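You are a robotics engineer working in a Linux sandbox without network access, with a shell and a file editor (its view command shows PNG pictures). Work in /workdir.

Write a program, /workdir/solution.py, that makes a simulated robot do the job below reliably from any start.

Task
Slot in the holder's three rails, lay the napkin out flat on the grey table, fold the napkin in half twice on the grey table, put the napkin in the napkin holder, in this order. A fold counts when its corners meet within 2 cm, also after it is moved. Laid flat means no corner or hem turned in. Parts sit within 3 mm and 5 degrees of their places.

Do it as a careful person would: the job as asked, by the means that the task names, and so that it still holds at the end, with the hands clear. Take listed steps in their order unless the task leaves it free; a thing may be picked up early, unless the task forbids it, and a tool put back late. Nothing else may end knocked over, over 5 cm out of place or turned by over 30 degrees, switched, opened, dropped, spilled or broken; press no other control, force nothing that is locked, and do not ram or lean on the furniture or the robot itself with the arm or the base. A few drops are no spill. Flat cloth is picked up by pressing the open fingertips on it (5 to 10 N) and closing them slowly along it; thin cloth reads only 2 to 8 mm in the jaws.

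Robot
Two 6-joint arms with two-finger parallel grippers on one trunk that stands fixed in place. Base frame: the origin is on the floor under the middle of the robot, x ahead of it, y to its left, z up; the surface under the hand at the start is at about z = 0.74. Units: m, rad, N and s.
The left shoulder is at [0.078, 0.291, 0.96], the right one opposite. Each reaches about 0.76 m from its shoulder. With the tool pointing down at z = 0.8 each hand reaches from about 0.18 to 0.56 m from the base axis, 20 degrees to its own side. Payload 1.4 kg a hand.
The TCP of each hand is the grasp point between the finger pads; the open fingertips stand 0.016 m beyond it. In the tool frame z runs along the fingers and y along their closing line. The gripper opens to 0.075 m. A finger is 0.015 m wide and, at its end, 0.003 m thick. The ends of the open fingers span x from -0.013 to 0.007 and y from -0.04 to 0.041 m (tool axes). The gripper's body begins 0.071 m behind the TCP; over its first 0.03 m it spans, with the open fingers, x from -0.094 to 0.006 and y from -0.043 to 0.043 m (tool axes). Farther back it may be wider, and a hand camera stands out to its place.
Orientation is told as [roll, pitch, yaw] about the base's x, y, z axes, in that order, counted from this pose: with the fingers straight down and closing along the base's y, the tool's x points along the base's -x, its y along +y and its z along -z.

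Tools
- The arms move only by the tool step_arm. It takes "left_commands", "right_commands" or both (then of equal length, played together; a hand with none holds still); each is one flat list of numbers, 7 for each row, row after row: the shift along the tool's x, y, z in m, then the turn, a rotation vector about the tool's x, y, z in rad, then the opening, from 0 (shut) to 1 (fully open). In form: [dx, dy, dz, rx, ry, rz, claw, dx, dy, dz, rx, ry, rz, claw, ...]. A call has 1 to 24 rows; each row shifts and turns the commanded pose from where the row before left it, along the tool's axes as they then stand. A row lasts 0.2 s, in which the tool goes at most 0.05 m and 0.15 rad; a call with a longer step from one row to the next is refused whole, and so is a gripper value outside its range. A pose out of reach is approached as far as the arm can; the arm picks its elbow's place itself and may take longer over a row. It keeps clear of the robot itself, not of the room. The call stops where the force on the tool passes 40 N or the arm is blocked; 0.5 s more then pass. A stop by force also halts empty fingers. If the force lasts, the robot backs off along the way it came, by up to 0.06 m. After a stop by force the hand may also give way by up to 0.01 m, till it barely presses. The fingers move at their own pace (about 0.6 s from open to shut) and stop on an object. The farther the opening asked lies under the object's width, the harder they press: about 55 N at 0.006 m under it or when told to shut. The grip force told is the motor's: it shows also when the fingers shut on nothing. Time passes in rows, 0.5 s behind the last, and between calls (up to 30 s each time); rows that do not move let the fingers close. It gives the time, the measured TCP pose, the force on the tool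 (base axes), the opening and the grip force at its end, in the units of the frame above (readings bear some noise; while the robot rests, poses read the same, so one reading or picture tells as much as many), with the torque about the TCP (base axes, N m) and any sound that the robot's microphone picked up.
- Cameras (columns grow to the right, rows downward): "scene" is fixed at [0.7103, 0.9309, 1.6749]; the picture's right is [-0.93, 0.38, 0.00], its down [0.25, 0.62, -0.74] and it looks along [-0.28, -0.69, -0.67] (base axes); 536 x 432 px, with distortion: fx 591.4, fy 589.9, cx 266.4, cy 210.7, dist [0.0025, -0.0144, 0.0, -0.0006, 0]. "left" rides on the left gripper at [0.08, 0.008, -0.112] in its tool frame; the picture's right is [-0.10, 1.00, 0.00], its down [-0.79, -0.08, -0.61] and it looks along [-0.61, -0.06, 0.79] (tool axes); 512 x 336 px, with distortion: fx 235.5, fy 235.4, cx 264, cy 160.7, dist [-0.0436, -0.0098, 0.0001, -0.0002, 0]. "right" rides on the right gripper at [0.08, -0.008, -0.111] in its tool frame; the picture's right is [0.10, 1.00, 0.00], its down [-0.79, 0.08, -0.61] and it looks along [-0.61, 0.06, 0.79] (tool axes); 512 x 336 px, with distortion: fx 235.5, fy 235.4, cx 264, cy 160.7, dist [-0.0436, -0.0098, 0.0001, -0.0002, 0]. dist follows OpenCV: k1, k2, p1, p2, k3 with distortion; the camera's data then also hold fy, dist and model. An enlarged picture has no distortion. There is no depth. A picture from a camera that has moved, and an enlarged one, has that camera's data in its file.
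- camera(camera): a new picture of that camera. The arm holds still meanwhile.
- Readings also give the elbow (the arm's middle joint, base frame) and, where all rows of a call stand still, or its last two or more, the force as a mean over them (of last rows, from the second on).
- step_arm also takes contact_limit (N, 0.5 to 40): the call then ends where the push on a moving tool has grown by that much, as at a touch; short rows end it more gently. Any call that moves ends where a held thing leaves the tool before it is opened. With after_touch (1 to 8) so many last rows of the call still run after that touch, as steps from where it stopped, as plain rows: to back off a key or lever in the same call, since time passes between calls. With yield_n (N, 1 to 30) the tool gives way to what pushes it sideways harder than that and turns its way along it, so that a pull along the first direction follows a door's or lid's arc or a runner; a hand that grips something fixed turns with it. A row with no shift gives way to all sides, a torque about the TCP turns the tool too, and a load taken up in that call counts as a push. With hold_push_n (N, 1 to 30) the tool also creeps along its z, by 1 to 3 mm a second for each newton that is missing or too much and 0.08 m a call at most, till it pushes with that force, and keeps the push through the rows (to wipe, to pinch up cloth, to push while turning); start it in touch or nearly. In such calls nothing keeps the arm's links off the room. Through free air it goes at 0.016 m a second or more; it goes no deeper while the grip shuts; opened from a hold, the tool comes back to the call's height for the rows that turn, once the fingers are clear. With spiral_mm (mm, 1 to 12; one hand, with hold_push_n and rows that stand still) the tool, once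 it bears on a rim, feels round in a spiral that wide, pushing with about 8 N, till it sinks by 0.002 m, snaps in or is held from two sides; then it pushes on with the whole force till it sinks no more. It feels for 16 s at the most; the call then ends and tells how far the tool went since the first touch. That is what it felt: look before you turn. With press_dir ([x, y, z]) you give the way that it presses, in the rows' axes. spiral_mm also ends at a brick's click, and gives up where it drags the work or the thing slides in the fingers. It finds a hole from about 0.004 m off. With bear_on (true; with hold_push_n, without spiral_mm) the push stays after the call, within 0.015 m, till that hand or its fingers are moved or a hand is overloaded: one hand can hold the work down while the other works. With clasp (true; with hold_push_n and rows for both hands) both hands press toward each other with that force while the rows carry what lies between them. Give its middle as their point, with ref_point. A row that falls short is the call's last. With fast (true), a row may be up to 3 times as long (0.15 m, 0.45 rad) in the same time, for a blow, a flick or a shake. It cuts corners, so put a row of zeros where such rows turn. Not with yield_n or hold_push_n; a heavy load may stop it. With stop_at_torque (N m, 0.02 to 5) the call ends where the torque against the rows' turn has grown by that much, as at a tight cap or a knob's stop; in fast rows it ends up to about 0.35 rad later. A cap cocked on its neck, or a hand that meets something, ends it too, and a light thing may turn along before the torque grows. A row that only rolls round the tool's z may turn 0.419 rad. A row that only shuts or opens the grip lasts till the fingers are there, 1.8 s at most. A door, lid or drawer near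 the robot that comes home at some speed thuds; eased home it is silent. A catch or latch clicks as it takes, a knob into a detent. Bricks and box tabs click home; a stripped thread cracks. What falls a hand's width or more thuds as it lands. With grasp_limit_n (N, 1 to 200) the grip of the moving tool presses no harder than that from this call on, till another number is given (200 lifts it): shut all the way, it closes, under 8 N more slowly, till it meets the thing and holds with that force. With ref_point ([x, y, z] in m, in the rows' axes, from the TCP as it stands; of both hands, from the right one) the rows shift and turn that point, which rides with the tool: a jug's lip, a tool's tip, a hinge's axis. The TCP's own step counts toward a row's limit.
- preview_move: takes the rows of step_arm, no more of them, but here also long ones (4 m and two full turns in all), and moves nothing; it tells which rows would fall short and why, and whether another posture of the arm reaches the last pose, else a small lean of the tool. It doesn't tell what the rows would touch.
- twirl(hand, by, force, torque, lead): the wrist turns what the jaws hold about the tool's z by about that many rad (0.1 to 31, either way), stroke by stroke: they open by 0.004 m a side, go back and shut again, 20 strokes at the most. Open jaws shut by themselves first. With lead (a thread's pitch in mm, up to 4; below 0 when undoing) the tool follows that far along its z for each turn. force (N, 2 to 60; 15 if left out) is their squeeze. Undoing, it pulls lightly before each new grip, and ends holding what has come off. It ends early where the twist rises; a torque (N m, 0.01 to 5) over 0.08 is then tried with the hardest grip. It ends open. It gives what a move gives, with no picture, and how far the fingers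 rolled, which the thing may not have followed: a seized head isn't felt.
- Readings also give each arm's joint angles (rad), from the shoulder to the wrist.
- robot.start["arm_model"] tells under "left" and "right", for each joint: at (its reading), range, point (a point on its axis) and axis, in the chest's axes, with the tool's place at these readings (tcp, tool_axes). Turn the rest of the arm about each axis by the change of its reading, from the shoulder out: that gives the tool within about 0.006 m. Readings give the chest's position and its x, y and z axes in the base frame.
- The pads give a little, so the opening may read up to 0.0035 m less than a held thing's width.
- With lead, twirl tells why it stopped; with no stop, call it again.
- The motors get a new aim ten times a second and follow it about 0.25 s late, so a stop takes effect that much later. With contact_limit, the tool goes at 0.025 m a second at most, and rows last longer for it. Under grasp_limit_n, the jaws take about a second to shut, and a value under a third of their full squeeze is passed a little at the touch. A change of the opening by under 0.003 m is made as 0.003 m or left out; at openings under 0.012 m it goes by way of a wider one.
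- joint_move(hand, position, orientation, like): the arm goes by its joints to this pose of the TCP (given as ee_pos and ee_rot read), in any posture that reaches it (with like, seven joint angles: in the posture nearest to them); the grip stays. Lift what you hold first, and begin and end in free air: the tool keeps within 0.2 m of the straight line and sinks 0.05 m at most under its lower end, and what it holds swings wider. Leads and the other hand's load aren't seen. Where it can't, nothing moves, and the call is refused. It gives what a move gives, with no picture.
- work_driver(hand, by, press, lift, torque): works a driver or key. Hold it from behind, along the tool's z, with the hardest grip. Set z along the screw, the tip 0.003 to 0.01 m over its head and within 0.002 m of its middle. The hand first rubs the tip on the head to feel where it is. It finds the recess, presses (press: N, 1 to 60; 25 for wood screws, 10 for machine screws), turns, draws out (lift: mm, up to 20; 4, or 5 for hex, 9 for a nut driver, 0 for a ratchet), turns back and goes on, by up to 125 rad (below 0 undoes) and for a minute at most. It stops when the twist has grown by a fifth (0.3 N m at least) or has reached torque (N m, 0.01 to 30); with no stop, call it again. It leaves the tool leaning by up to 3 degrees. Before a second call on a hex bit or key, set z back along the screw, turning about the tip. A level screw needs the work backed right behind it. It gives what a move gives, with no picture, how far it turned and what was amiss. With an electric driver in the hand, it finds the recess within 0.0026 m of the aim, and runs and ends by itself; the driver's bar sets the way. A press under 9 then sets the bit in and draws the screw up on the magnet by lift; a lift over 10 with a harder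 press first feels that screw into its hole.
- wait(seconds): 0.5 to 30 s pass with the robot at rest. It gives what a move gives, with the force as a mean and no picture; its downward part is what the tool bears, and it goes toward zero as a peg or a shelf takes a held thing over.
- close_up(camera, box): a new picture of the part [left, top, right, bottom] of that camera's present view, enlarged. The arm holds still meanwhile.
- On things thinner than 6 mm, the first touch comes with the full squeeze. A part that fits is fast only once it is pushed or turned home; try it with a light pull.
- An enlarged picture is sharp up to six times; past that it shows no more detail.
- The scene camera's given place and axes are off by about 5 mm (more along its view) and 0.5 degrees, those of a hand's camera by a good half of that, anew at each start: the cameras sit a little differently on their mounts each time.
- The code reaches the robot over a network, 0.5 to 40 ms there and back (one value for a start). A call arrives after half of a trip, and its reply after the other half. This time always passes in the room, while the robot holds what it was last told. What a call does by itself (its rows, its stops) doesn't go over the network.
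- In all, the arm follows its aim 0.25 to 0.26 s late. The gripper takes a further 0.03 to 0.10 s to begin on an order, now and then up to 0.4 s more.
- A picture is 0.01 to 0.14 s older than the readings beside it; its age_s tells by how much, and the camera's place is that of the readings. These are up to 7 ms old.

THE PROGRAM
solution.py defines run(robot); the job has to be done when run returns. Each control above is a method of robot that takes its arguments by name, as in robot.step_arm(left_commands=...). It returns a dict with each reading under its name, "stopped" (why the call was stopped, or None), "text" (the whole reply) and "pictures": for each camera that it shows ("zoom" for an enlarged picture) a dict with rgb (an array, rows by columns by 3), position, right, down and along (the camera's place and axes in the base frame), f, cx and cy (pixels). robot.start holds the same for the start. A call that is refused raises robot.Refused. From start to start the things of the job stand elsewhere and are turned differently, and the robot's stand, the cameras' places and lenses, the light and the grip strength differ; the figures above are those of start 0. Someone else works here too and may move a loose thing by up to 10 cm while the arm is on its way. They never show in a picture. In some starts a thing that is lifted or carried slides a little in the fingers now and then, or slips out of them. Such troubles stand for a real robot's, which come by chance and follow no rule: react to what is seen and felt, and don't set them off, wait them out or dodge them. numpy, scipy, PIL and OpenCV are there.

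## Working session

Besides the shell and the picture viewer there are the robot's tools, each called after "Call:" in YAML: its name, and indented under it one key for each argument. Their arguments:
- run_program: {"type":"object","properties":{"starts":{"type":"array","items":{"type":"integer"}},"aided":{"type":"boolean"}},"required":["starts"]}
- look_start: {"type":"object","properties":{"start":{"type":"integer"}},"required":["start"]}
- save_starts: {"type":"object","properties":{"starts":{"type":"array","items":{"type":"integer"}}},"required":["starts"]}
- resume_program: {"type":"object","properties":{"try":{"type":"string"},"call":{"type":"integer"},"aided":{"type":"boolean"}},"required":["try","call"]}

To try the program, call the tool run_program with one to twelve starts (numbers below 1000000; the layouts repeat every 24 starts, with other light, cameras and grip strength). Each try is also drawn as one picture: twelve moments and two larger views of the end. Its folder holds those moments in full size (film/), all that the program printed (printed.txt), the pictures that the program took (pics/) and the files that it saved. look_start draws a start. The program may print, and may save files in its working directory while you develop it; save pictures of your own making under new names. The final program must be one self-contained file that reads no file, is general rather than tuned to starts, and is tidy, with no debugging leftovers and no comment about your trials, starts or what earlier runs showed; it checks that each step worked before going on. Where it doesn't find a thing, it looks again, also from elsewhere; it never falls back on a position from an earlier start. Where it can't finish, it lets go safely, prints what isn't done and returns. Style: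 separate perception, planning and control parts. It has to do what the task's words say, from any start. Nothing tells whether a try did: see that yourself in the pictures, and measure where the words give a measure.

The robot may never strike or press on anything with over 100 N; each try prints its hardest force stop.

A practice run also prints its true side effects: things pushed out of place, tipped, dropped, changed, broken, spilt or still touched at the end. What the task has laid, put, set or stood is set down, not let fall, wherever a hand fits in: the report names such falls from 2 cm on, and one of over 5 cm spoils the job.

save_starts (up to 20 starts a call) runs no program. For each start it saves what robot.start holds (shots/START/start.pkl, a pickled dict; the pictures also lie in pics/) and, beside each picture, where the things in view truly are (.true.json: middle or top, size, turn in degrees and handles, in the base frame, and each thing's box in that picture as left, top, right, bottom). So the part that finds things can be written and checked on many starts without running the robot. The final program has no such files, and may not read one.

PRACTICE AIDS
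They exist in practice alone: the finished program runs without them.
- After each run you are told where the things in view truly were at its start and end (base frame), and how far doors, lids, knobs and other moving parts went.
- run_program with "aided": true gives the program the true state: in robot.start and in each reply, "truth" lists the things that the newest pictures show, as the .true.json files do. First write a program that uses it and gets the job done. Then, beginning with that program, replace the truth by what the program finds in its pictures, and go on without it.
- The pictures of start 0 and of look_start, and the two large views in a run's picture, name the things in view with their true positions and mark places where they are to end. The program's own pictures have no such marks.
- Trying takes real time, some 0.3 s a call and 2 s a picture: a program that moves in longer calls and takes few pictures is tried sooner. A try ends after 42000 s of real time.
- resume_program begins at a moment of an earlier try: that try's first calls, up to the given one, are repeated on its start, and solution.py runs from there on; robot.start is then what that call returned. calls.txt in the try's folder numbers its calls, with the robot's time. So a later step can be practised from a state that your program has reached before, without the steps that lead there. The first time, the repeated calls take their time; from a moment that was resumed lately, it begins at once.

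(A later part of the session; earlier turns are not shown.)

```bash
cd /workdir && cat parts/p22* parts/p24* parts/p30* parts/p32*
```

```text
# =============================================================================
# Perception: the holder
# =============================================================================

def spot_holder(view, near=None):
    """The holder's rough pose from its copper frame, and how well that shows."""
    low, high = ((0.1, -0.45), (0.9, 0.75)) if near is None else (near.p - 0.27, near.p + 0.27)
    chart = Chart(low, high, 0.004)
    copper = chart.draw(view, np.minimum(view.copper, 0.2) / 0.2, TABLE_Z + BASE_TOP)
    grid = np.moveaxis(np.indices((75, 75)), 0, -1) * chart.cell - 37 * chart.cell
    best = (-1.0, None)
    for yaw in np.radians(np.arange(-44, 45, 4)):
        ring = np.abs(grid @ rot(yaw * UP)[:2, :2]).max(axis=-1)
        frame = (ring > MIRROR_HALF) & (ring < BASE_HALF)
        around = ~frame & (ring > MIRROR_HALF - 0.02) & (ring < BASE_HALF + 0.015)
        score = cv2.filter2D(copper, -1, (frame / frame.sum() - around / around.sum()).astype(np.float32),
                             borderType=cv2.BORDER_CONSTANT)
        index = np.unravel_index(score.argmax(), score.shape)
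        if score[index] > best[0]:
            best = (float(score[index]), flat_pose(chart.point(index, TABLE_Z), yaw))
    return best[1], best[0]


def holder_edges(eye):
    """Points on the copper frame's edges as seen from eye (holder axes), their run and the copper's side."""
    points, along, toward = [], [], []
    for side in range(4):
        out, run = direction(side * np.pi / 2), direction((side + 1) * np.pi / 2)
        outer_z = 0.0022 if eye @ out > BASE_HALF else BASE_TOP - 0.0004
        for half, z, sign in ((MIRROR_HALF, BASE_TOP, 1), (BASE_HALF - 0.0002, outer_z, -1)):
            for s in np.linspace(-0.094, 0.094, 40):
                points.append(half * out + s * run + z * UP)
                along.append(run)
                toward.append(sign * out)
    return np.array(points), np.array(along), np.array(toward)


def hidden_by(box, half, eye, points):
    """Which points lie behind a box (pose of its middle, half sizes) as seen from the eye."""
    start = box.inverse() @ eye
    rays = box.inverse() @ points - start
    rays[np.abs(rays) < 1e-9] = 1e-9
    a, b = (-np.asarray(half) - start) / rays, (np.asarray(half) - start) / rays
    enter, leave = np.minimum(a, b).max(axis=1), np.maximum(a, b).min(axis=1)
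    return (enter < leave) & (enter < 1) & (leave > 0)


def fit_holder(view, guess, slack, reaches=(14, 7, 3, 2), rails=()):
    """Refines the holder's pose on the frame's edges. Gives it, the count of points that agree, and its covariance."""
    points, along, toward = holder_edges(guess.inverse() @ view.pose.p)
    clear = np.ones(len(points), bool)
    for x, y in ((-1, -1), (-1, 1), (1, -1), (1, 1)):
        post = guess @ Pose([x * POST_AT, y * POST_AT, 0.03])
        clear &= ~hidden_by(post, (0.014, 0.014, 0.022), view.pose.p, guess @ points)
    for rail in rails:
        clear &= ~hidden_by(rail, RAIL_HALF + 0.002, view.pose.p, guess @ points)
    points, along, toward = points[clear], along[clear], toward[clear]
    blocked = cv2.dilate((view.fingers | (view.purple > 0.12)).astype(np.uint8), np.ones((7, 7), np.uint8))
    copper, frame = view.copper, guess
    for reach in reaches:
        found, normal, good = find_steps(view, copper, frame @ points, along @ frame.R.T, toward @ frame.R.T,
                                         reach, 0.06)
        good &= view.sample(blocked, found) == 0
        if good.sum() < 20:
            return frame, 0, None
        frame, errors, spread = fit_edges(view, frame, points[good], found[good], normal[good], guess, slack,
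                                          view.pose.p, max(0.25 * reach, 0.7))
    DEBUG['holder'] = (found[good], errors, points[good])  #DEV
    return frame, int((np.abs(errors) < 0.8).sum()), spread


# =============================================================================
# Perception: where the hands truly are
# =============================================================================

def find_fingertips(views, predicted):
    """The pixels of the fingertips, in pictures of one hand camera with the same opening. None if they don't show."""
    light, tips = np.max([view.light for view in views], axis=0), []
    for u, v in np.round(predicted).astype(int):
        window = np.exp(cv2.resize(light[v - 16:v + 17, u - 16:u + 17], None, fx=4, fy=4, interpolation=cv2.INTER_CUBIC))
        finger, behind = np.percentile(window, 5), np.median(window[:20])
        labels = ndimage.label(window < (finger + min(behind, 1.0)) / 2)[0]
        if finger > 0.7 * behind or not labels[-1].any():
            return None
        rows, columns = np.nonzero(labels == np.bincount(labels[-1][labels[-1] > 0]).argmax())
        top = rows <= rows.min() + 8
        if rows.min() == 0 or np.ptp(columns[top]) > 40:
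            return None
        tips.append([u - 16.5 + (columns[top].mean() + 0.5) / 4, v - 16.5 + (rows.min() + 0.5) / 4])
    return np.array(tips)


class Calibration:
    """A Kalman filter over the holder's place and each arm's joint offsets and camera mount.

    The joints' readings are off by some degrees. Pictures of the holder tell by how much."""

    JOINT_NOISE = np.array([3, 3, 2, 4, 4, 5]) * 1e-3
    PIXEL_NOISE = 3.0

    def __init__(self, arms, holder):
        self.part = {arm: slice(3 + 12 * i, 15 + 12 * i) for i, arm in enumerate(arms)}
        self.state = np.r_[holder.p[:2], holder.yaw, np.zeros(24)]
        self.spread = np.diag(np.r_[0.03, 0.03, 0.1, np.tile([0.012] + [0.035] * 5 + [0.0025] * 3 + [0.004] * 3, 2)] ** 2)
        for arm in arms:
            slopes = np.zeros((3, len(self.state)))
            slopes[:, self.part[arm]][:, :6] = arm.chain.jacobian(arm.q)[1][:3]
            self.update(np.zeros(3), slopes, 0.008 ** 2 * np.eye(3))

    @property
    def holder(self):
        return flat_pose(at_height(self.state, TABLE_Z), self.state[2])

    def update(self, error, slopes, noise, gate=np.inf):
        inverse = np.linalg.inv(slopes @ self.spread @ slopes.T + noise)
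        log(f'  cal chi {error @ inverse @ error:.1f} err', (error * 1000).round(1))  #DEV
        if error @ inverse @ error > gate:
            return False
        gain = self.spread @ slopes.T @ inverse
        self.state = self.state + gain @ error
        self.spread = self.spread - gain @ slopes @ self.spread
        for arm, part in self.part.items():
            arm.calibrate(self.state[part][:6], self.state[part][6:])
        return True

    def forget_holder(self, holder):
        """Starts the holder's place anew, for it has been moved."""
        self.state[:3] = *holder.p[:2], holder.yaw
        self.spread[:3], self.spread[:, :3] = 0.0, 0.0
        self.spread[:3, :3] = np.diag(np.square([0.03, 0.03, 0.1]))

    def add_holder(self, arm, view, seen, spread):
        """Takes in the holder's pose as seen in a picture of that arm. Tells whether it agrees with the rest."""
        tool, joints = arm.chain.jacobian(arm.q, arm.mount.p)
        camera = tool @ arm.mount
        slopes = np.zeros((6, len(self.state)))
        slopes[:, self.part[arm]] = np.c_[joints, np.kron(np.eye(2), tool.R)]
        slopes[[0, 1, 5], [0, 1, 2]] = -1
        slopes[:3, 2] = -np.cross(UP, camera.p - self.holder.p)
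        noise = self.PIXEL_NOISE ** 2 * spread + joints @ np.diag(self.JOINT_NOISE ** 2) @ joints.T
        return self.update(camera.error_to(self.holder @ seen.inverse() @ view.pose), slopes, noise, gate=40)

    def add_touch(self, arm, height):
        """Takes in that the arm's fingertips stand at this height."""
        tool, joints = arm.chain.jacobian(arm.q, FINGERTIP)
        slopes = np.zeros((1, len(self.state)))
        slopes[0, self.part[arm]][:6] = joints[2]
        self.update(np.array([height - (tool @ FINGERTIP)[2]]), slopes, 0.002 ** 2 * np.eye(1), gate=20)

    def add_fingertips(self, arm, views):
        """Takes in where the open fingertips show in the arm's camera."""
        tips = np.array([[0.0055, side * (arm.width / 2 + 0.0027), FINGERTIP[2]] for side in (-1, 1)])

        def pixels(change):
            return views[0].placed(arm.mount.turned(change[3:]).shifted(change[:3])).project(tips).ravel()

        predicted = pixels(np.zeros(6))
        found = find_fingertips(views, predicted.reshape(2, 2))
        if found is not None:
            slopes = np.zeros((4, len(self.state)))
            slopes[:, self.part[arm]][:, 6:] = np.array([(pixels(1e-5 * axis) - predicted) / 1e-5 for axis in np.eye(6)]).T
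            self.update(found.ravel() - predicted, slopes, np.eye(4), gate=25)


# =============================================================================
# Perception: the napkin
# =============================================================================

TABLE_CHART = Chart((0.1, -0.75), (0.9, 0.5), 0.002)


class Corner:
    """A tip of the napkin's outline. flaw is small where it looks like one of its own corners, lying flat."""

    def __init__(self, point, inward, hems, flaw):
        self.point, self.inward, self.hems, self.flaw = point, inward, hems, flaw


class Sight:
    """What one picture shows of purple cloth, drawn on the table's plan."""

    def __init__(self, view, z=TABLE_Z + 0.001):
        self.view, self.z = view, z
        points = TABLE_CHART.points(z)
        pixels = view.project(points)
        ahead = (points - view.pose.p) @ view.pose.R[:, 2] > 0.6 * np.linalg.norm(points - view.pose.p, axis=-1)
        self.known = ahead & view.shows(pixels, 2) & (view.sample(view.fingers, pixels) == 0)
        self.distance = np.where(self.known, np.linalg.norm(points - view.pose.p, axis=-1), np.inf)
        self.purple = view.sample(view.purple, pixels) * self.known
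        self.light = view.sample(view.light, pixels)
        strong = self.purple[self.purple > 0.18]
        self.level = 0.5 * np.median(strong) if strong.size else 0.18
        cloth = cv2.morphologyEx((self.purple > self.level).astype(np.uint8), cv2.MORPH_OPEN, np.ones((2, 2), np.uint8))
        self.cloth = ndimage.binary_fill_holes(cloth)

    def outline(self, region):
        """Points 1.5 mm apart round the cloth that lies in the region, and which of them are truly seen."""
        labels = ndimage.label(self.cloth)[0]
        counts = np.bincount(labels[region & self.cloth], minlength=1)
        if counts.max() < 100:
            return np.zeros((0, 3)), np.zeros(0, bool)
        piece = labels == counts.argmax()
        near = ndimage.binary_dilation(piece, iterations=2)
        shade = np.where(ndimage.binary_erosion(piece), 2 * self.level, self.purple * near).astype(np.float32)
        fine = cv2.resize(shade, None, fx=3, fy=3, interpolation=cv2.INTER_LINEAR) > self.level
        ring = max(cv2.findContours(fine.astype(np.uint8), cv2.RETR_EXTERNAL, cv2.CHAIN_APPROX_NONE)[0], key=len)
        ring = ndimage.gaussian_filter1d((ring[:, 0, ::-1] - 1) / 3, 2, axis=0, mode="wrap")
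        if cv2.contourArea(ring.astype(np.float32), True) < 0:
            ring = ring[::-1]
        run = np.r_[0, np.cumsum(np.linalg.norm(np.diff(ring, axis=0), axis=1))] * TABLE_CHART.cell
        ring = np.stack([np.interp(np.arange(0, run[-1], 0.0015), run, ring[:, i]) for i in (0, 1)], axis=1)
        seen = ndimage.binary_erosion(self.known, iterations=2)[tuple(np.round(ring).astype(int).T)]
        return TABLE_CHART.point(ring, self.z), seen

    def corners(self, region):
        points, seen = self.outline(region)
        if len(points) < 60:
            return []
        back, on = np.roll(points, 13, axis=0) - points, np.roll(points, -13, axis=0) - points
        angles = np.arctan2(np.cross(on, back)[:, 2], (on * back).sum(axis=1)) % (2 * np.pi)
        tips = (angles == ndimage.minimum_filter1d(angles, 17, mode="wrap")) & (angles < np.radians(152))
        return [self.corner_at(points, i) for i in np.flatnonzero(tips)
                if seen.take(np.arange(i - 12, i + 13), mode="wrap").all()]

    def corner_at(self, points, index):
        """Fits the two hems that meet at this point of the outline."""
        hems, wobble = [], 0.0
        for sign in (1, -1):
            hem = points.take(index + sign * np.arange(3, 19), axis=0, mode="wrap")
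            _, spread, axes = np.linalg.svd(hem - hem.mean(axis=0))
            hems.append((hem.mean(axis=0), axes[0] * np.sign(axes[0] @ (hem[-1] - hem[0]))))
            wobble += spread[1] / 4
        (first, one), (second, two) = hems
        angle, inward = np.arccos(np.clip(one @ two, -1, 1)), unit(one + two)
        meet = first + one * np.linalg.lstsq(np.c_[one, -two], second - first, rcond=None)[0][0]
        blunt = norm(meet - points[index])
        point = meet if blunt < 0.005 else points[index]
        wedge = np.array([point + a * one + b * two for a in np.linspace(0.005, 0.03, 7) for b in np.linspace(0.005, 0.03, 7)])
        shading = ndimage.map_coordinates(self.light, TABLE_CHART.index(wedge).T, order=1).std()
        flaws = np.array([(angle - np.pi / 2) / 0.2, wobble / 0.001, blunt / 0.003, shading / 0.06])
        corner = Corner(point, inward, (one, two), norm(flaws))
        corner.flaws = flaws  #DEV
        return corner


class Napkin:
    """The napkin as several pictures show it together. found is False if none does."""

    def __init__(self, sights, keep_out=None):
        self.sights = sights
        nearest = np.argmin([sight.distance for sight in sights], axis=0)
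        known = np.any([sight.known for sight in sights], axis=0)
        cloth = np.take_along_axis(np.array([sight.cloth for sight in sights]), nearest[None], axis=0)[0]
        labels = ndimage.label(cloth if keep_out is None else cloth & ~keep_out)[0]
        counts = np.bincount(labels[labels > 0], minlength=1)
        self.found = counts.max() * TABLE_CHART.cell ** 2 > 0.004
        if not self.found:
            return
        self.mask = ndimage.binary_fill_holes(labels == counts.argmax())
        self.points = TABLE_CHART.point(np.argwhere(self.mask), TABLE_Z)
        self.centre, self.area = self.points.mean(axis=0), len(self.points) * TABLE_CHART.cell ** 2
        self.unseen = TABLE_CHART.point(np.argwhere(ndimage.binary_dilation(self.mask, iterations=6) & ~known & ~self.mask),
                                        TABLE_Z)
        self.corners = []
        for corner in sorted((c for sight in sights for c in sight.corners(self.mask)), key=lambda c: c.flaw):
            if all(norm(corner.point - other.point) > 0.025 for other in self.corners):
                self.corners.append(corner)


class Sheet:
    """The napkin lying as a rectangle: frame is its middle, half its half sizes."""

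    RIM = np.array([point for s in np.linspace(-1, 1, 12, endpoint=False) for point in ((s, -1), (1, s), (-s, 1), (-1, -s))])

    def __init__(self, frame, half):
        self.frame, self.half = frame, np.array(half, float)

    @classmethod
    def around(cls, napkin, half):
        """The rectangle of these half sizes, the longer one first, that covers the napkin best."""
        box = cv2.boxPoints(cv2.minAreaRect(napkin.points[:, :2].astype(np.float32)))
        longer = max(box[1] - box[0], box[2] - box[1], key=norm)
        period = np.pi / 2 if half[0] == half[1] else np.pi
        return cls(flat_pose(at_height(box.mean(axis=0), TABLE_Z), wrap(heading(longer), period)), half)

    def at(self, u, v):
        """The point at these parts of the half sizes."""
        return self.frame @ [u * self.half[0], v * self.half[1], 0.0]

    def outline_in(self, sight):
        local = self.frame.inverse() @ TABLE_CHART.points(TABLE_Z)
        points, seen = sight.outline((np.abs(local[..., :2]) < self.half + 0.02).all(axis=-1))
        return points[seen]

    def fitted(self, points, give=0.004):
        """The rectangle that fits outline points best. Its half sizes may give by about so much."""
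        sheet = self
        for scale in (0.02, 0.01, 0.005, 0.003, 0.003):
            local = (sheet.frame.inverse() @ points)[:, :2]
            axis = (np.abs(local) - sheet.half).argmax(axis=1)
            normal = np.eye(2)[axis] * np.sign(local)
            errors = (local * normal).sum(axis=1) - sheet.half[axis]
            slopes = np.c_[normal, local[:, 0] * normal[:, 1] - local[:, 1] * normal[:, 0], np.abs(normal)]
            weights = 1 / (1 + (errors / scale) ** 2) / 0.01 ** 2
            firm = 1 / np.square([0.03, 0.03, 0.3, give, give])
            step = np.linalg.solve(slopes.T @ (weights[:, None] * slopes) + np.diag(firm),
                                   slopes.T @ (weights * errors) + firm * np.r_[0, 0, 0, self.half - sheet.half])
            sheet = Sheet(sheet.frame @ flat_pose([step[0], step[1], 0.0], step[2]), sheet.half + step[3:])
        return sheet

    def faults(self, sight, points):
        """How far the cloth's outline strays from each point of the rim; nan where the picture doesn't show."""
        rim = np.array([self.at(u, v) for u, v in self.RIM])
        shown = ndimage.map_coordinates(ndimage.binary_erosion(sight.known, iterations=6), TABLE_CHART.index(rim).T, order=0)
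        if len(points) == 0:
            return np.full(len(rim), np.nan)
        gaps = np.linalg.norm(rim[:, None, :2] - points[None, :, :2], axis=-1).min(axis=1)
        return np.where(shown, gaps, np.nan)


def measure_sheet(napkin, half):
    """The napkin as a rectangle of about these half sizes, and its rim's faults (nan where unseen)."""
    guess, sheets, faults = Sheet.around(napkin, half), [], []
    for sight in napkin.sights:
        points = guess.outline_in(sight)
        if len(points) > 150:
            sheets.append(guess.fitted(points))
            faults.append(sheets[-1].faults(sight, points))
    if not sheets:
        return guess, np.full(len(Sheet.RIM), np.nan)
    turn = np.mean([wrap(sheet.frame.yaw - guess.frame.yaw) for sheet in sheets])
    frame = flat_pose(np.mean([sheet.frame.p for sheet in sheets], axis=0), guess.frame.yaw + turn)
    return Sheet(frame, np.mean([sheet.half for sheet in sheets], axis=0)), np.fmin.reduce(faults)
```

```bash
cd /workdir && cat parts/p40* parts/p42* parts/p44*
```

```text
# =============================================================================
# Planning: what the arms can reach
# =============================================================================

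class Chain:
    """One arm's kinematics, from the robot's arm model. Works on the six joints that move."""

    MOVING = [0, 1, 3, 4, 5, 6]
    MARGIN = np.array([0.05, 0.06, 0.05, 0.05, 0.05, 0.08])
    LEAST_BEND = 0.25
    HAND = np.array([[-0.044, 0, -0.125, 0.036], [0.085, 0, -0.122, 0.018], [0.03, 0, -0.122, 0.018],
                     [-0.003, 0, -0.005, 0.022], [-0.012, 0, -0.045, 0.032]]
                    + [[x, y, -0.085, 0.024] for x in (-0.074, -0.016) for y in (-0.026, 0.026)])

    def __init__(self, model, chest):
        self.zero = np.array(model["at"])[self.MOVING]
        self.points = chest @ np.array(model["point"])[self.MOVING]
        self.axes = np.array([unit(a) for a in np.array(model["axis"])[self.MOVING]]) @ chest.R.T
        self.tool = chest @ Pose(model["tcp"], Rotation.from_matrix(np.array(model["tool_axes"]).T).as_matrix())
        self.low, self.high = (np.array(model["range"])[self.MOVING].T + [self.MARGIN, -self.MARGIN])
        upper, fore = unit(self.points[2] - self.points[1]), unit(self.points[3] - self.points[2])
        self.low[2] = self.zero[2] - np.arccos(upper @ fore) + self.LEAST_BEND
        self.base = self.points[0]

    def frames(self, q):
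        """The tool's pose, and each joint's axis and a point on it."""
        R, p, axes, points = np.eye(3), np.zeros(3), [], []
        for axis, point, angle in zip(self.axes, self.points, q - self.zero):
            axes.append(R @ axis)
            points.append(R @ point + p)
            R = R @ rot(axis * angle)
            p = points[-1] - R @ point
        return Pose(p, R) @ self.tool, np.array(axes), np.array(points)

    def forward(self, q):
        return self.frames(q)[0]

    def jacobian(self, q, point=(0.0, 0.0, 0.0)):
        """The tool's pose, and how the joints shift this point of it and turn it."""
        tool, axes, points = self.frames(q)
        return tool, np.vstack([np.cross(axes, tool @ point - points).T, axes.T])

    def body(self, q):
        """Balls that cover the arm, from the shoulder to the fingers and the camera: rows of x, y, z and radius."""
        tool, axes, joints = self.frames(q)
        links = np.vstack([np.linspace(joints[1], joints[2], 6), np.linspace(joints[2], joints[3], 7)[1:],
                           joints[4] + 0.015 * axes[4], joints[5]])
        return np.vstack([np.c_[links, np.full(len(links), 0.038)], np.c_[tool @ self.HAND[:, :3], self.HAND[:, 3]]])

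    def off_box(self, q, frame, half):
        """How far the hand keeps from a box, given by the pose of its middle and its half sizes."""
        balls = self.body(q)[9:]
        return float((np.linalg.norm(np.maximum(np.abs(frame.inverse() @ balls[:, :3]) - half, 0), axis=1) - balls[:, 3]).min())

    def off_stand(self, q):
        """How far the hand keeps from the robot's own stand: its shelf and its mast."""
        return min(self.off_box(q, Pose([0.0, 0.0, STAND_Z]), (STAND_FRONT, 1.0, STAND_HALF)),
                   self.off_box(q, Pose(), (0.035, 0.035, 2.0)))

    def offset_by(self, offsets):
        """This chain for joints that truly stand so much beyond their readings."""
        other = copy.copy(self)
        other.zero = self.zero - offsets
        return other

    def solve(self, pose, q=None):
        """The joint angles for a pose, and whether they reach it. If not, the fingertips' place comes before the axes."""
        watch()  #DEV
        tip = pose @ FINGERTIP
        if q is None:
            side, out = self.axes[0, 2], heading(pose @ [-0.044, 0, -0.166] - self.base)
            roll = wrap(heading(pose.R[:, 1]) - np.pi / 2 - out)
            q = np.array([side * out, 0.5, 1.6, 0.8, np.pi / 2, -side * roll])
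        q = np.clip(q, self.low, self.high)
        aim = pose.R
        for count in range(34):
            tool, slopes = self.jacobian(q, FINGERTIP)
            aim = tool.R if count == 28 else aim
            error = np.r_[tip - tool @ FINGERTIP, rotvec(aim @ tool.R.T)]
            if norm(error) < 1e-4:
                break
            weights = np.r_[[1.0] * 3, [0.1 if count < 4 else 0.03] * 3]
            slopes, pull, free = slopes * weights[:, None], error * weights, np.ones(6, bool)
            for _ in range(3):
                step = np.linalg.solve((slopes * free).T @ (slopes * free) + 5e-5 * np.eye(6), (slopes * free).T @ pull)
                stuck = (q <= self.low) & (step < 0) | (q >= self.high) & (step > 0)
                if not stuck.any():
                    break
                free &= ~stuck
            room = np.where(step > 0, self.high - q, q - self.low) + 1e-4
            step *= min(1.0, (np.minimum(room + (room < 2e-4), 0.4) / np.maximum(np.abs(step), 1e-9)).min())
            q = np.clip(q + step * (0.5 if 10 < count < 28 else 1.0), self.low, self.high)
        return q, norm(error[:3]) < 1e-3 and norm(rotvec(pose.R @ tool.R.T)) < 4e-3

    def nearest(self, pose):
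        """The reachable pose that is nearest to this one."""
        return self.forward(self.solve(pose)[0])

    def reaches(self, pose):
        return self.solve(pose)[1]


def tip_pose(tip, axes):
    """The tool's pose that has its fingertips at this point."""
    return Pose(np.asarray(tip, float) - axes @ FINGERTIP, axes)


def outward(arm, point):
    return direction(heading(np.asarray(point) - arm.chain.base))


def carry_pose(tip, yaw, lean=0.0):
    """The fingers leaning by so much about their closing line, away from the camera's side."""
    return tip_pose(tip, tool_axes(yaw, lean * direction(yaw)))


def arms_apart(joints):
    """The gap between two arms at these joint angles."""
    one, two = (arm.chain.body(q) for arm, q in joints.items())
    return float((np.linalg.norm(one[:, None, :3] - two[None, :, :3], axis=-1) - one[:, None, 3] - two[None, :, 3]).min())


def clearance(poses):
    return arms_apart({arm: arm.chain.solve(pose)[0] for arm, pose in poses.items()})


def route_clearance(joints, stages):
    """The least gap between the arms, or one and the stand, on swings through stages of joint angles."""
    gaps = []
    for stage in stages:
        for part in np.linspace(0.1, 1, 10):
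            now = {arm: q + part * (stage.get(arm, q) - q) for arm, q in joints.items()}
            gaps += [arms_apart(now)] + [arm.chain.off_stand(now[arm]) + 0.013 for arm in stage]
        joints = {**joints, **stage}
    return min(gaps)


def off_holder(arm, q, holder):
    return arm.chain.off_box(q, holder, (BASE_HALF, BASE_HALF, PEARL_Z + PEARL_RADIUS))


def pinch_pose(arm, point, yaw, swerve, holder, lean=0.0):
    """A reachable pose with both fingertips level at this point, turned from yaw by swerve at most, and its cost.

    It leans by lean or more, if it can."""
    turns = np.arange(-int(swerve / 0.13), int(swerve / 0.13) + 1) * 0.13
    out = outward(arm, point)
    for cost, turn, lean in sorted((abs(turn) + 0.8 * abs(part - lean), turn, part) for turn in turns
                                   for part in np.arange(-6, 7) * 0.1):
        pose = carry_pose(point, yaw + turn, lean)
        wrist = pose @ [-0.044, 0.0, -0.185] - arm.chain.base
        if norm(wrist[:2]) < 0.545 and abs(wrap(yaw + turn - heading(wrist))) < 2.0:
            q, reached = arm.chain.solve(pose.shifted(0.008 * out))
            if reached and arm.chain.off_stand(q) > 0.022 and off_holder(arm, q, holder) > -0.008:
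                return pose, cost
    return None, np.inf


def view_pose(arm, target, yaw, height, slant=0.31):
    """A reachable pose from which the arm's camera, about so high, sees the target clear of the fingers."""
    sight = unit([-0.3, 0.0, 0.95])
    for back in np.arange(0.0, 0.4, 0.03):
        for lift in (height, height - 0.03, height - 0.06):
            eye = target + lift * (UP - slant * direction(yaw)) - back * outward(arm, target)
            eye[0] = max(eye[0], NEAREST_X)
            axes = tool_axes(yaw)
            turn = np.cross(axes @ sight, unit(target - eye))
            axes = rot(unit(turn) * np.arcsin(norm(turn))) @ axes
            pose = Pose(eye - axes @ arm.mount.p, axes)
            q, reached = arm.chain.solve(pose)
            if reached and pose.p[0] > NEAREST_X and pose.p[2] > TABLE_Z + 0.1 and arm.chain.off_stand(q) > 0.02:
                return pose
    return None


def rest_pose(arm):
    return carry_pose([0.29, 0.42 * arm.side, 0.94], 0.0)


def tool_yaw(pose):
    """The yaw that tool_axes takes for this pose, lean aside."""
    lean = np.cross(-UP, pose.R[:, 2])
    upright = rot(-unit(lean) * np.arccos(np.clip(-pose.R[2, 2], -1, 1))) @ pose.R
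    return heading(-upright[:, 0])


# =============================================================================
# Planning: where to take the napkin
# =============================================================================

class Grip:
    """A pinch of cloth next to a tip of its outline. It raises a pleat along the hem that runs toward `toward`."""

    def __init__(self, arm, corner, toward, opening=0.05):
        self.arm, self.corner, self.toward, self.opening = arm, corner, toward, opening
        self.pose, self.cost, self.lean = None, np.inf, 0.0

    @property
    def point(self):
        return self.pose @ FINGERTIP

    @property
    def at_corner(self):
        return self.corner.flaw < 2.6

    @property
    def hem(self):
        return max(self.corner.hems, key=lambda hem: hem @ self.toward) if self.at_corner else self.toward

    def place(self, cloth, holder, margin=0.006):
        """Finds the pinch nearest to the tip that has both fingers on the cloth. Tells whether there is one."""
        tip = self.corner.point
        pose, cost = pinch_pose(self.arm, tip + 0.03 * self.corner.inward, heading(self.hem), 1.6, holder, self.lean)
        if pose is None:
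            return False
        along = unit(np.cross(pose.R[:, 1], UP))
        pads = np.array([side * self.opening / 2 * pose.R[:, 1] + s * along for side in (-1, 1) for s in (-0.006, 0.006)])
        shifts = Chart((-0.06, -0.06), (0.06, 0.06), 0.002).points(0.0).reshape(-1, 3)
        depth = ndimage.distance_transform_edt(cloth) * TABLE_CHART.cell
        index = TABLE_CHART.index((tip + shifts)[:, None] + pads)
        fits = ndimage.map_coordinates(depth, np.moveaxis(index, -1, 0), order=1).min(axis=1) > margin
        fits &= np.abs(holder.inverse() @ ((tip + shifts)[:, None] + pads))[..., :2].max(axis=-1).min(axis=1) > BASE_HALF + 0.012
        if not fits.any():
            return False
        shift = shifts[fits][np.linalg.norm(shifts[fits], axis=1).argmin()]
        self.pose, self.cost = tip_pose(at_height(tip + shift, TABLE_Z), pose.R), cost
        return True


def backed_off(pose, back=0.09):
    return pose.shifted(-back * pose.R[:, 2])


def grip_choices(napkin):
    """The corner-like tips, and the outermost points all round."""
    choices = [corner for corner in napkin.corners if corner.flaw < 3.5]
    for angle in np.arange(0, 2 * np.pi, np.pi / 8):
        tip = napkin.points[(napkin.points @ direction(angle)).argmax()]
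        if all(norm(tip - other.point) > 0.03 for other in choices):
            inward = unit(napkin.points[np.linalg.norm(napkin.points - tip, axis=1) < 0.04].mean(axis=0) - tip)
            choices.append(Corner(tip, inward, (rot(0.7 * UP) @ inward, rot(-0.7 * UP) @ inward), 4.5))
    return choices


def pair_cost(one, two, shun):
    """Small for two tips that may well be the corners of one hem, with one on the left."""
    line, span = unit(two.point - one.point), norm(two.point - one.point)
    cost = 6 * max(0.0, NAPKIN_SIDE - span) + 60 * max(0.0, span - NAPKIN_SIDE - 0.03) + 0.6 * (1 + line[1])
    for corner, toward in ((one, line), (two, -line)):
        cost += np.clip(corner.flaw, 1.4, 4.5) + sum(weight for tip, weight in shun if norm(corner.point - tip) < 0.04)
        cost += 4 * (1 - max(hem @ toward for hem in corner.hems))
    return cost - 1.5 * min(np.cross(line, one.inward)[2] * np.cross(line, two.inward)[2], 0.4)


def choose_grips(napkin, left, right, holder, shun=()):
    """A grip for each hand, as likely as can be on two corners of one hem. None if there is no pair.

    shun lists tips, each with what it costs to take it."""
    choices = grip_choices(napkin)
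    pairs = [(pair_cost(one, two, shun), one, two) for one in choices for two in choices
             if norm(two.point - one.point) > 0.15 and unit(two.point - one.point)[1] < -0.1]
    best, beyond = (np.inf, None), set()
    for cost, one, two in sorted(pairs, key=lambda pair: pair[0])[:40]:
        if cost > best[0]:
            break
        grips = [Grip(left, one, unit(two.point - one.point)), Grip(right, two, unit(one.point - two.point))]
        for lean in (0.0, 0.3, 0.6):
            for grip in grips:
                grip.lean = lean
                if (grip.arm, grip.corner) in beyond or not grip.place(napkin.mask, holder):
                    beyond.add((grip.arm, grip.corner))
            if any((grip.arm, grip.corner) in beyond for grip in grips):
                break
            if min(clearance({grip.arm: backed_off(grip.pose, back) for grip in grips}) for back in (0.0, 0.09)) > 0.03:
                best = min(best, (cost + sum(max(0.0, grip.cost - 0.4) for grip in grips), grips), key=lambda pair: pair[0])
                break
    return best[1]


def choose_tow(napkin, arms, holder, shun=()):
    """A grip for one hand, on the likeliest corner that it reaches. None if there is none."""
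    def cost(corner):
        return corner.flaw + sum(weight for tip, weight in shun if norm(corner.point - tip) < 0.04)

    for corner in sorted(grip_choices(napkin), key=cost):
        for arm in sorted(arms, key=lambda arm: norm((corner.point - arm.chain.base)[:2])):
            grip = Grip(arm, corner, outward(arm, corner.point))
            if grip.place(napkin.mask, holder):
                return grip
    return None
```

```bash
cd /workdir && cat parts/p60* parts/p70*
```

```text
# =============================================================================
# Control: the arms
# =============================================================================

class Halt(Exception):
    """A step that cannot be finished."""


class Arm:
    """One arm's readings and commands.

    goal is where the tool is meant to be. The pose that the robot is told, aim, leads it by
    what the joints' friction takes, and by what a wanted push on the work takes."""

    BEHIND = np.array([-10, -27, -13, -16, -15, -18]) * 1e-3
    AHEAD = np.array([10, 20, 15, 13, 15, 18]) * 1e-3
    PLAY = np.array([3.2, 1.1, 0.0, 1.6, 2.5, 3.7]) * 1e-3
    STIFFNESS = np.array([80.0, 80.0, 80.0, 10.0, 10.0, 10.0])

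    def __init__(self, name, start):
        self.name, self.side = name, 1 if name == "left" else -1
        chest = Pose(start["chest position"], np.array(start["chest axes"]).T)
        self.told = self.chain = Chain(start["arm_model"][name], chest)
        tool = Pose(start[name + "_ee_pos"], Rotation.from_euler("xyz", start[name + "_ee_rot"]).as_matrix() @ FINGERS_DOWN)
        self.told_mount = self.mount = tool.inverse() @ View(start["pictures"][name]).pose
        self.opening, self.lead = JAW_TRAVEL, np.zeros(6)
        self.read(start)
        self.restart()

    def read(self, reply):
        self.motors = np.array(reply[self.name + "_joint angles"])[Chain.MOVING]
        self.width = reply[self.name + "_gripper_width"]
        self.squeeze = reply[self.name + "_gripper_force"]

    def read_camera(self, camera):
        """Takes the joint angles from the pose that is told with a picture."""
        tool, slopes = self.told.jacobian(self.motors)
        error = tool.error_to(camera @ self.told_mount.inverse())
        self.motors = self.motors + np.linalg.lstsq(slopes, error, rcond=1e-3)[0]

    def calibrate(self, offsets, mount):
        self.chain = self.told.offset_by(offsets)
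        self.mount = self.told_mount.turned(mount[3:]).shifted(mount[:3])
        self.goal = self.chain.forward(self.goal_q)

    @property
    def q(self):
        return self.motors - self.PLAY * np.clip(self.lead / self.AHEAD, -1, 1)

    @property
    def pose(self):
        return self.chain.forward(self.q)

    def restart(self):
        """Takes the command to lie where the arm is."""
        self.aim_q, self.lead, self.push = self.motors, np.zeros(6), np.zeros(3)
        self.stay()

    def stay(self):
        """Makes the place that the arm has got to its goal."""
        self.goal_q, self.goal = self.q, self.pose

    def advance(self, q, push):
        """Moves the goal on to these joint angles, and gives the aim that brings the arm there."""
        self.lead = np.clip(self.lead + 5 * (q - self.goal_q), self.BEHIND, self.AHEAD)
        (self.goal, slopes), self.goal_q, self.push = self.chain.jacobian(q), q, push
        return q + self.lead + slopes[:3].T @ push / self.STIFFNESS

    def trim(self):
        """The aim that takes out what is left of the error in free air."""
        error = self.goal_q - self.q
        lag = np.clip(self.aim_q - self.q, 1.6 * self.BEHIND, 1.6 * self.AHEAD)
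        self.aim_q = self.q + lag
        lead = np.where(error > 0, np.maximum(lag, 0.8 * self.AHEAD), np.minimum(lag, 0.8 * self.BEHIND))
        self.lead = np.where(np.abs(error) > 0.0015, lead, lag - error)
        return self.goal_q + self.lead

    @property
    def tip(self):
        return self.pose @ FINGERTIP

    @property
    def miss(self):
        return self.goal @ FINGERTIP - self.tip


class Way:
    """A waypoint: the tool's pose, the jaws' opening and the force to push with. None keeps the pose or opening."""

    def __init__(self, pose=None, opening=None, push=(0.0, 0.0, 0.0), swing=False):
        self.pose, self.opening, self.push, self.swing = pose, opening, np.array(push, float), swing


class Rig:
    """The robot's arms and cameras."""

    def __init__(self, robot):
        self.robot = robot
        self.arms = {name: Arm(name, robot.start) for name in HANDS}
        self.left, self.right = self.arms["left"], self.arms["right"]
        self.grey = {name: View(picture).grey for name, picture in robot.start["pictures"].items()}
        self.reply = robot.start

    def other(self, arm):
        return self.left if arm is self.right else self.right

    def read(self, reply):
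        self.reply = reply
        for arm in self.arms.values():
            arm.read(reply)

    def look(self, camera, box=None):
        if box is None:
            reply = self.robot.camera(camera=camera)
        else:
            reply = self.robot.close_up(camera=camera, box=[int(v) for v in box])
        picture = reply["pictures"][camera if box is None else "zoom"]
        view = View(picture, self.grey[camera])
        if camera in self.arms:
            arm = self.arms[camera]
            arm.read_camera(view.pose)
            view.pose = arm.pose @ arm.mount
            view.mark_fingers(arm.pose, arm.width)
        for arm in self.arms.values():
            if arm.name != camera:
                view.mark_balls(arm.chain.body(arm.q))
        record(self, camera, picture, reply, view)  #DEV
        return view

    def move(self, *legs, speed=0.035, settle=0.0, free=True, **options):
        """Runs legs, each a dict from arm to Way, the arms in step. speed is in metres a row.

        With settle, it corrects the end till it is that near. A move in free air that falls short
        is tried once more. Tells whether it ran to its end."""
        tracks = {arm: [] for arm in self.arms.values() if any(arm in leg for leg in legs)}
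        for number, leg in enumerate(legs):
            count = max(self.rows_for(arm, way, speed) for arm, way in leg.items())
            parts = np.arange(1, count + 1) / count
            if number == len(legs) - 1 and count > 1:
                parts = np.r_[parts[:-1], 1 - 0.3 / count, 1.0]
            for arm, track in tracks.items():
                track += self.track(arm, leg.get(arm, Way(push=arm.push)), parts)
        ends = {arm: Way(arm.goal, arm.opening) for arm in tracks}
        done = self.play(tracks, **options)
        if free:
            short = [arm for arm, end in ends.items() if end.pose.gap(arm.pose)[0] > 0.02 or end.pose.gap(arm.pose)[1] > 0.12]
            if short: log('SHORT', [(a.name, ends[a].pose.gap(a.pose)) for a in short])  #DEV
            for arm in short:
                arm.restart()
            if short and not self.reply["stopped"]:
                self.move(ends, speed=speed, free=False)
                done = all(end.pose.gap(arm.pose)[0] < 0.025 for arm, end in ends.items())
        if done and settle:
            self.settle(list(tracks), settle)
        return done

    def go(self, arm, pose=None, opening=None, push=(0.0, 0.0, 0.0), swing=False, **options):
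        return self.move({arm: Way(pose, opening, push, swing)}, **options)

    def shake(self, arms, shifts):
        """Jerks the arms through these shifts from where they are, one a row."""
        tracks = {}
        for arm in arms:
            home = arm.goal
            tracks[arm] = [row for shift in shifts for row in self.track(arm, Way(home.shifted(shift)), [1.0])]
        return self.play(tracks, fast=True)

    def settle(self, arms, within, tries=3):
        for _ in range(tries):
            off = [arm for arm in arms if norm(arm.miss) > within or arm.goal.gap(arm.pose)[1] > 8 * within]
            if not off:
                return
            self.play({arm: [(arm.trim(), arm.opening)] for arm in off})

    @staticmethod
    def rows_for(arm, way, speed):
        q = arm.goal_q if way.pose is None else arm.chain.solve(way.pose, None if way.swing else arm.goal_q)[0]
        shift, turn = arm.goal.gap(arm.chain.forward(q))
        turn = max(turn, np.abs(q - arm.goal_q).max() * (1.0 if way.swing else 0.5))
        jaws = 0.0 if way.opening is None else abs(way.opening - arm.opening)
        return int(np.ceil(max(shift / speed, turn / min(0.13, 6 * speed), norm(way.push - arm.push) / 4,
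                               jaws / speed if speed < 0.01 else 0.0, 0.5)))

    @staticmethod
    def track(arm, way, parts):
        """The aims and openings of one leg: straight, or by the joints if it is a swing."""
        begin, begin_q, push, opening = arm.goal, arm.goal_q, arm.push, arm.opening
        end = begin if way.pose is None else way.pose
        end_q = arm.chain.solve(end)[0] if way.swing else None
        arm.opening = opening if way.opening is None else float(np.clip(way.opening, 0, JAW_TRAVEL))
        rows = []
        for part in parts:
            if way.swing:
                q = begin_q + part * (end_q - begin_q)
            else:
                q = arm.chain.solve(begin.toward(end, part), arm.goal_q)[0]
                if part == 1 and norm(arm.chain.forward(q) @ FINGERTIP - end @ FINGERTIP) > .004: log('UNREACHED', arm.name, end.p, arm.chain.forward(q).gap(end))  #DEV
            rows.append((arm.advance(q, push + part * (way.push - push)), opening + part * (arm.opening - opening)))
        return rows

    def play(self, tracks, **options):
        """Sends tracks of (aim, opening) as rows that keep to the robot's limits."""
        rows = {arm: [] for arm in tracks}
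        last = {arm: arm.aim_q for arm in tracks}
        for aims in zip(*tracks.values()):
            gaps = [arm.told.forward(last[arm]).gap(arm.told.forward(q)) for arm, (q, _) in zip(tracks, aims)]
            count = int(np.ceil(max(max(shift / 0.047, turn / 0.143, 0.5) for shift, turn in gaps) / (3 if options.get("fast") else 1)))
            for arm, (q, opening) in zip(tracks, aims):
                for before, after in zip(np.linspace(last[arm], q, count + 1), np.linspace(last[arm], q, count + 1)[1:]):
                    step = arm.told.forward(before).inverse() @ arm.told.forward(after)
                    rows[arm].append((after, [*step.p, *rotvec(step.R), opening / JAW_TRAVEL]))
                last[arm] = q
        for first in range(0, len(next(iter(rows.values()))), 24):
            chunks = {arm: rows[arm][first:first + 24] for arm in rows}
            self.read(self.robot.step_arm(**{arm.name + "_commands": [float(v) for _, row in chunk for v in row]
                                             for arm, chunk in chunks.items()}, **options))
            for arm, chunk in chunks.items():
                arm.aim_q = chunk[-1][0]
            trace(self, chunks)  #DEV
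            if self.reply["stopped"]:
                for arm in chunks:
                    arm.restart()
                return False
        return True


# =============================================================================
# The job: looking round
# =============================================================================

class Bench:
    """The robot at the table: gets about, looks, and keeps track of the holder."""

    TRAVEL_Z = TABLE_Z + 0.11

    def __init__(self, robot):
        self.rig = Rig(robot)
        self.arms = list(self.rig.arms.values())
        self.calibration = None
        self.slotted = []

    @property
    def holder(self):
        return self.calibration.holder

    @property
    def keep_out(self):
        """The part of the table's plan beyond the holder, where other pink things stand."""
        return TABLE_CHART.points(TABLE_Z)[..., 1] > self.holder.p[1] + BASE_HALF

    def travel(self, goals, opening=None, settle=0.0):
        """Takes the arms to these poses, rising clear of the table first and keeping clear of each other."""
        rise = {arm: Way(arm.goal.shifted((self.TRAVEL_Z - arm.tip[2]) * UP)) for arm in goals
                if arm.tip[2] < self.TRAVEL_Z - 0.03}
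        joints = {arm: arm.chain.solve(rise[arm].pose, arm.goal_q)[0] if arm in rise else arm.goal_q for arm in self.arms}
        singly = [{arm: pose} for arm, pose in goals.items()]
        aside = {arm: rest_pose(arm) for arm in self.arms if arm in goals or arm.tip[2] > self.TRAVEL_Z - 0.03 and arm.opening > 0}
        routes = [[goals], singly, singly[::-1]] + [[{arm: pose}, goals] for arm, pose in aside.items()] + [[aside, goals]]
        best = (-np.inf, None)
        for route in routes:
            gap = route_clearance(joints, [{arm: arm.chain.solve(pose)[0] for arm, pose in stage.items()} for stage in route])
            best = (gap, route) if gap > best[0] + 0.003 else best
            if gap > 0.025:
                break
        if best[0] < .025 or best[1] is not routes[0]: log(f'  ROUTE gap {best[0]:.3f}', [[a.name for a in s] for s in best[1]])  #DEV
        swings = [{arm: Way(pose, opening if arm in goals else None, swing=True) for arm, pose in stage.items()} for stage in best[1]]
        return self.rig.move(*([rise] if rise else []), *swings, speed=0.04, settle=settle)

    def rest(self, arms):
        away = {arm: rest_pose(arm) for arm in arms if norm(rest_pose(arm).p - arm.pose.p) > 0.03}
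        if away:
            self.travel(away)

    def sight_holder(self, arm, view):
        """Measures the holder in a hand's picture. Gives its pose in that picture, or None."""
        slack = np.r_[[0.02] * 3, [0.08] * 3]
        rails = [self.holder @ place for place in self.slotted]
        guess, score = spot_holder(view, self.holder)
        if score < 0.12:
            return None
        seen, agree, spread = fit_holder(view, guess, slack, rails=rails)
        log(f'  holder {arm.name} score {score:.2f} agree {agree}')  #DEV
        if agree < 90:
            return None
        self.calibration.add_holder(arm, view, seen, spread)
        return seen

    def find_holder(self):
        """Finds the holder, and learns from pictures of it where the hands truly are."""
        DEV['tag'] = 'cal'  #DEV
        self.rest(self.arms)
        holder, score = max((spot_holder(self.rig.look(camera)) for camera in ("scene",) + HANDS), key=lambda s: s[1])
        if score < 0.15:
            raise Halt("the holder was not found")
        self.calibration = Calibration(self.arms, holder)
        for arm in (self.rig.right, self.rig.left):
            views = []
            for turn, height in ((0.0, 0.36), (1.3, 0.34), (0.7, 0.25), (-0.7, 0.25), (-1.4, 0.34)):
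                pose = view_pose(arm, self.holder.p, heading(outward(arm, self.holder.p)) + turn * arm.side, height)
                if pose is not None:
                    self.travel({arm: pose})
                    views.append(self.rig.look(arm.name))
                    self.sight_holder(arm, views[-1])
            self.calibration.add_fingertips(arm, views)
            if arm is self.rig.right:
                self.rest([arm])
        log('CAL', (self.calibration.state * 1000).round(0))  #DEV

    def survey(self, near):
        """Looks at the napkin from both sides, and again where part of it was not seen."""
        rig, sights, napkin = self.rig, [], None
        goals = {arm: view_pose(arm, near + [0.0, 0.1 * arm.side, 0.0], -arm.side * np.pi / 2, 0.36, 0.5)
                 for arm in self.arms}
        for _ in range(5):
            goals = {arm: pose for arm, pose in goals.items() if pose is not None}
            if not goals:
                break
            self.travel(goals, JAW_TRAVEL)
            sights += [Sight(rig.look(arm.name)) for arm in goals]
            napkin = Napkin(sights, self.keep_out)
            if not napkin.found or len(napkin.unseen) < 40:
                break
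            gap = napkin.unseen[np.linalg.norm(napkin.unseen - napkin.unseen.mean(axis=0), axis=1).argmin()]
            arm = rig.left if gap[1] > 0.05 else rig.right
            self.rest([rig.other(arm)])
            goals = {arm: view_pose(arm, gap, heading(outward(arm, gap)), 0.35)}
        return napkin
```

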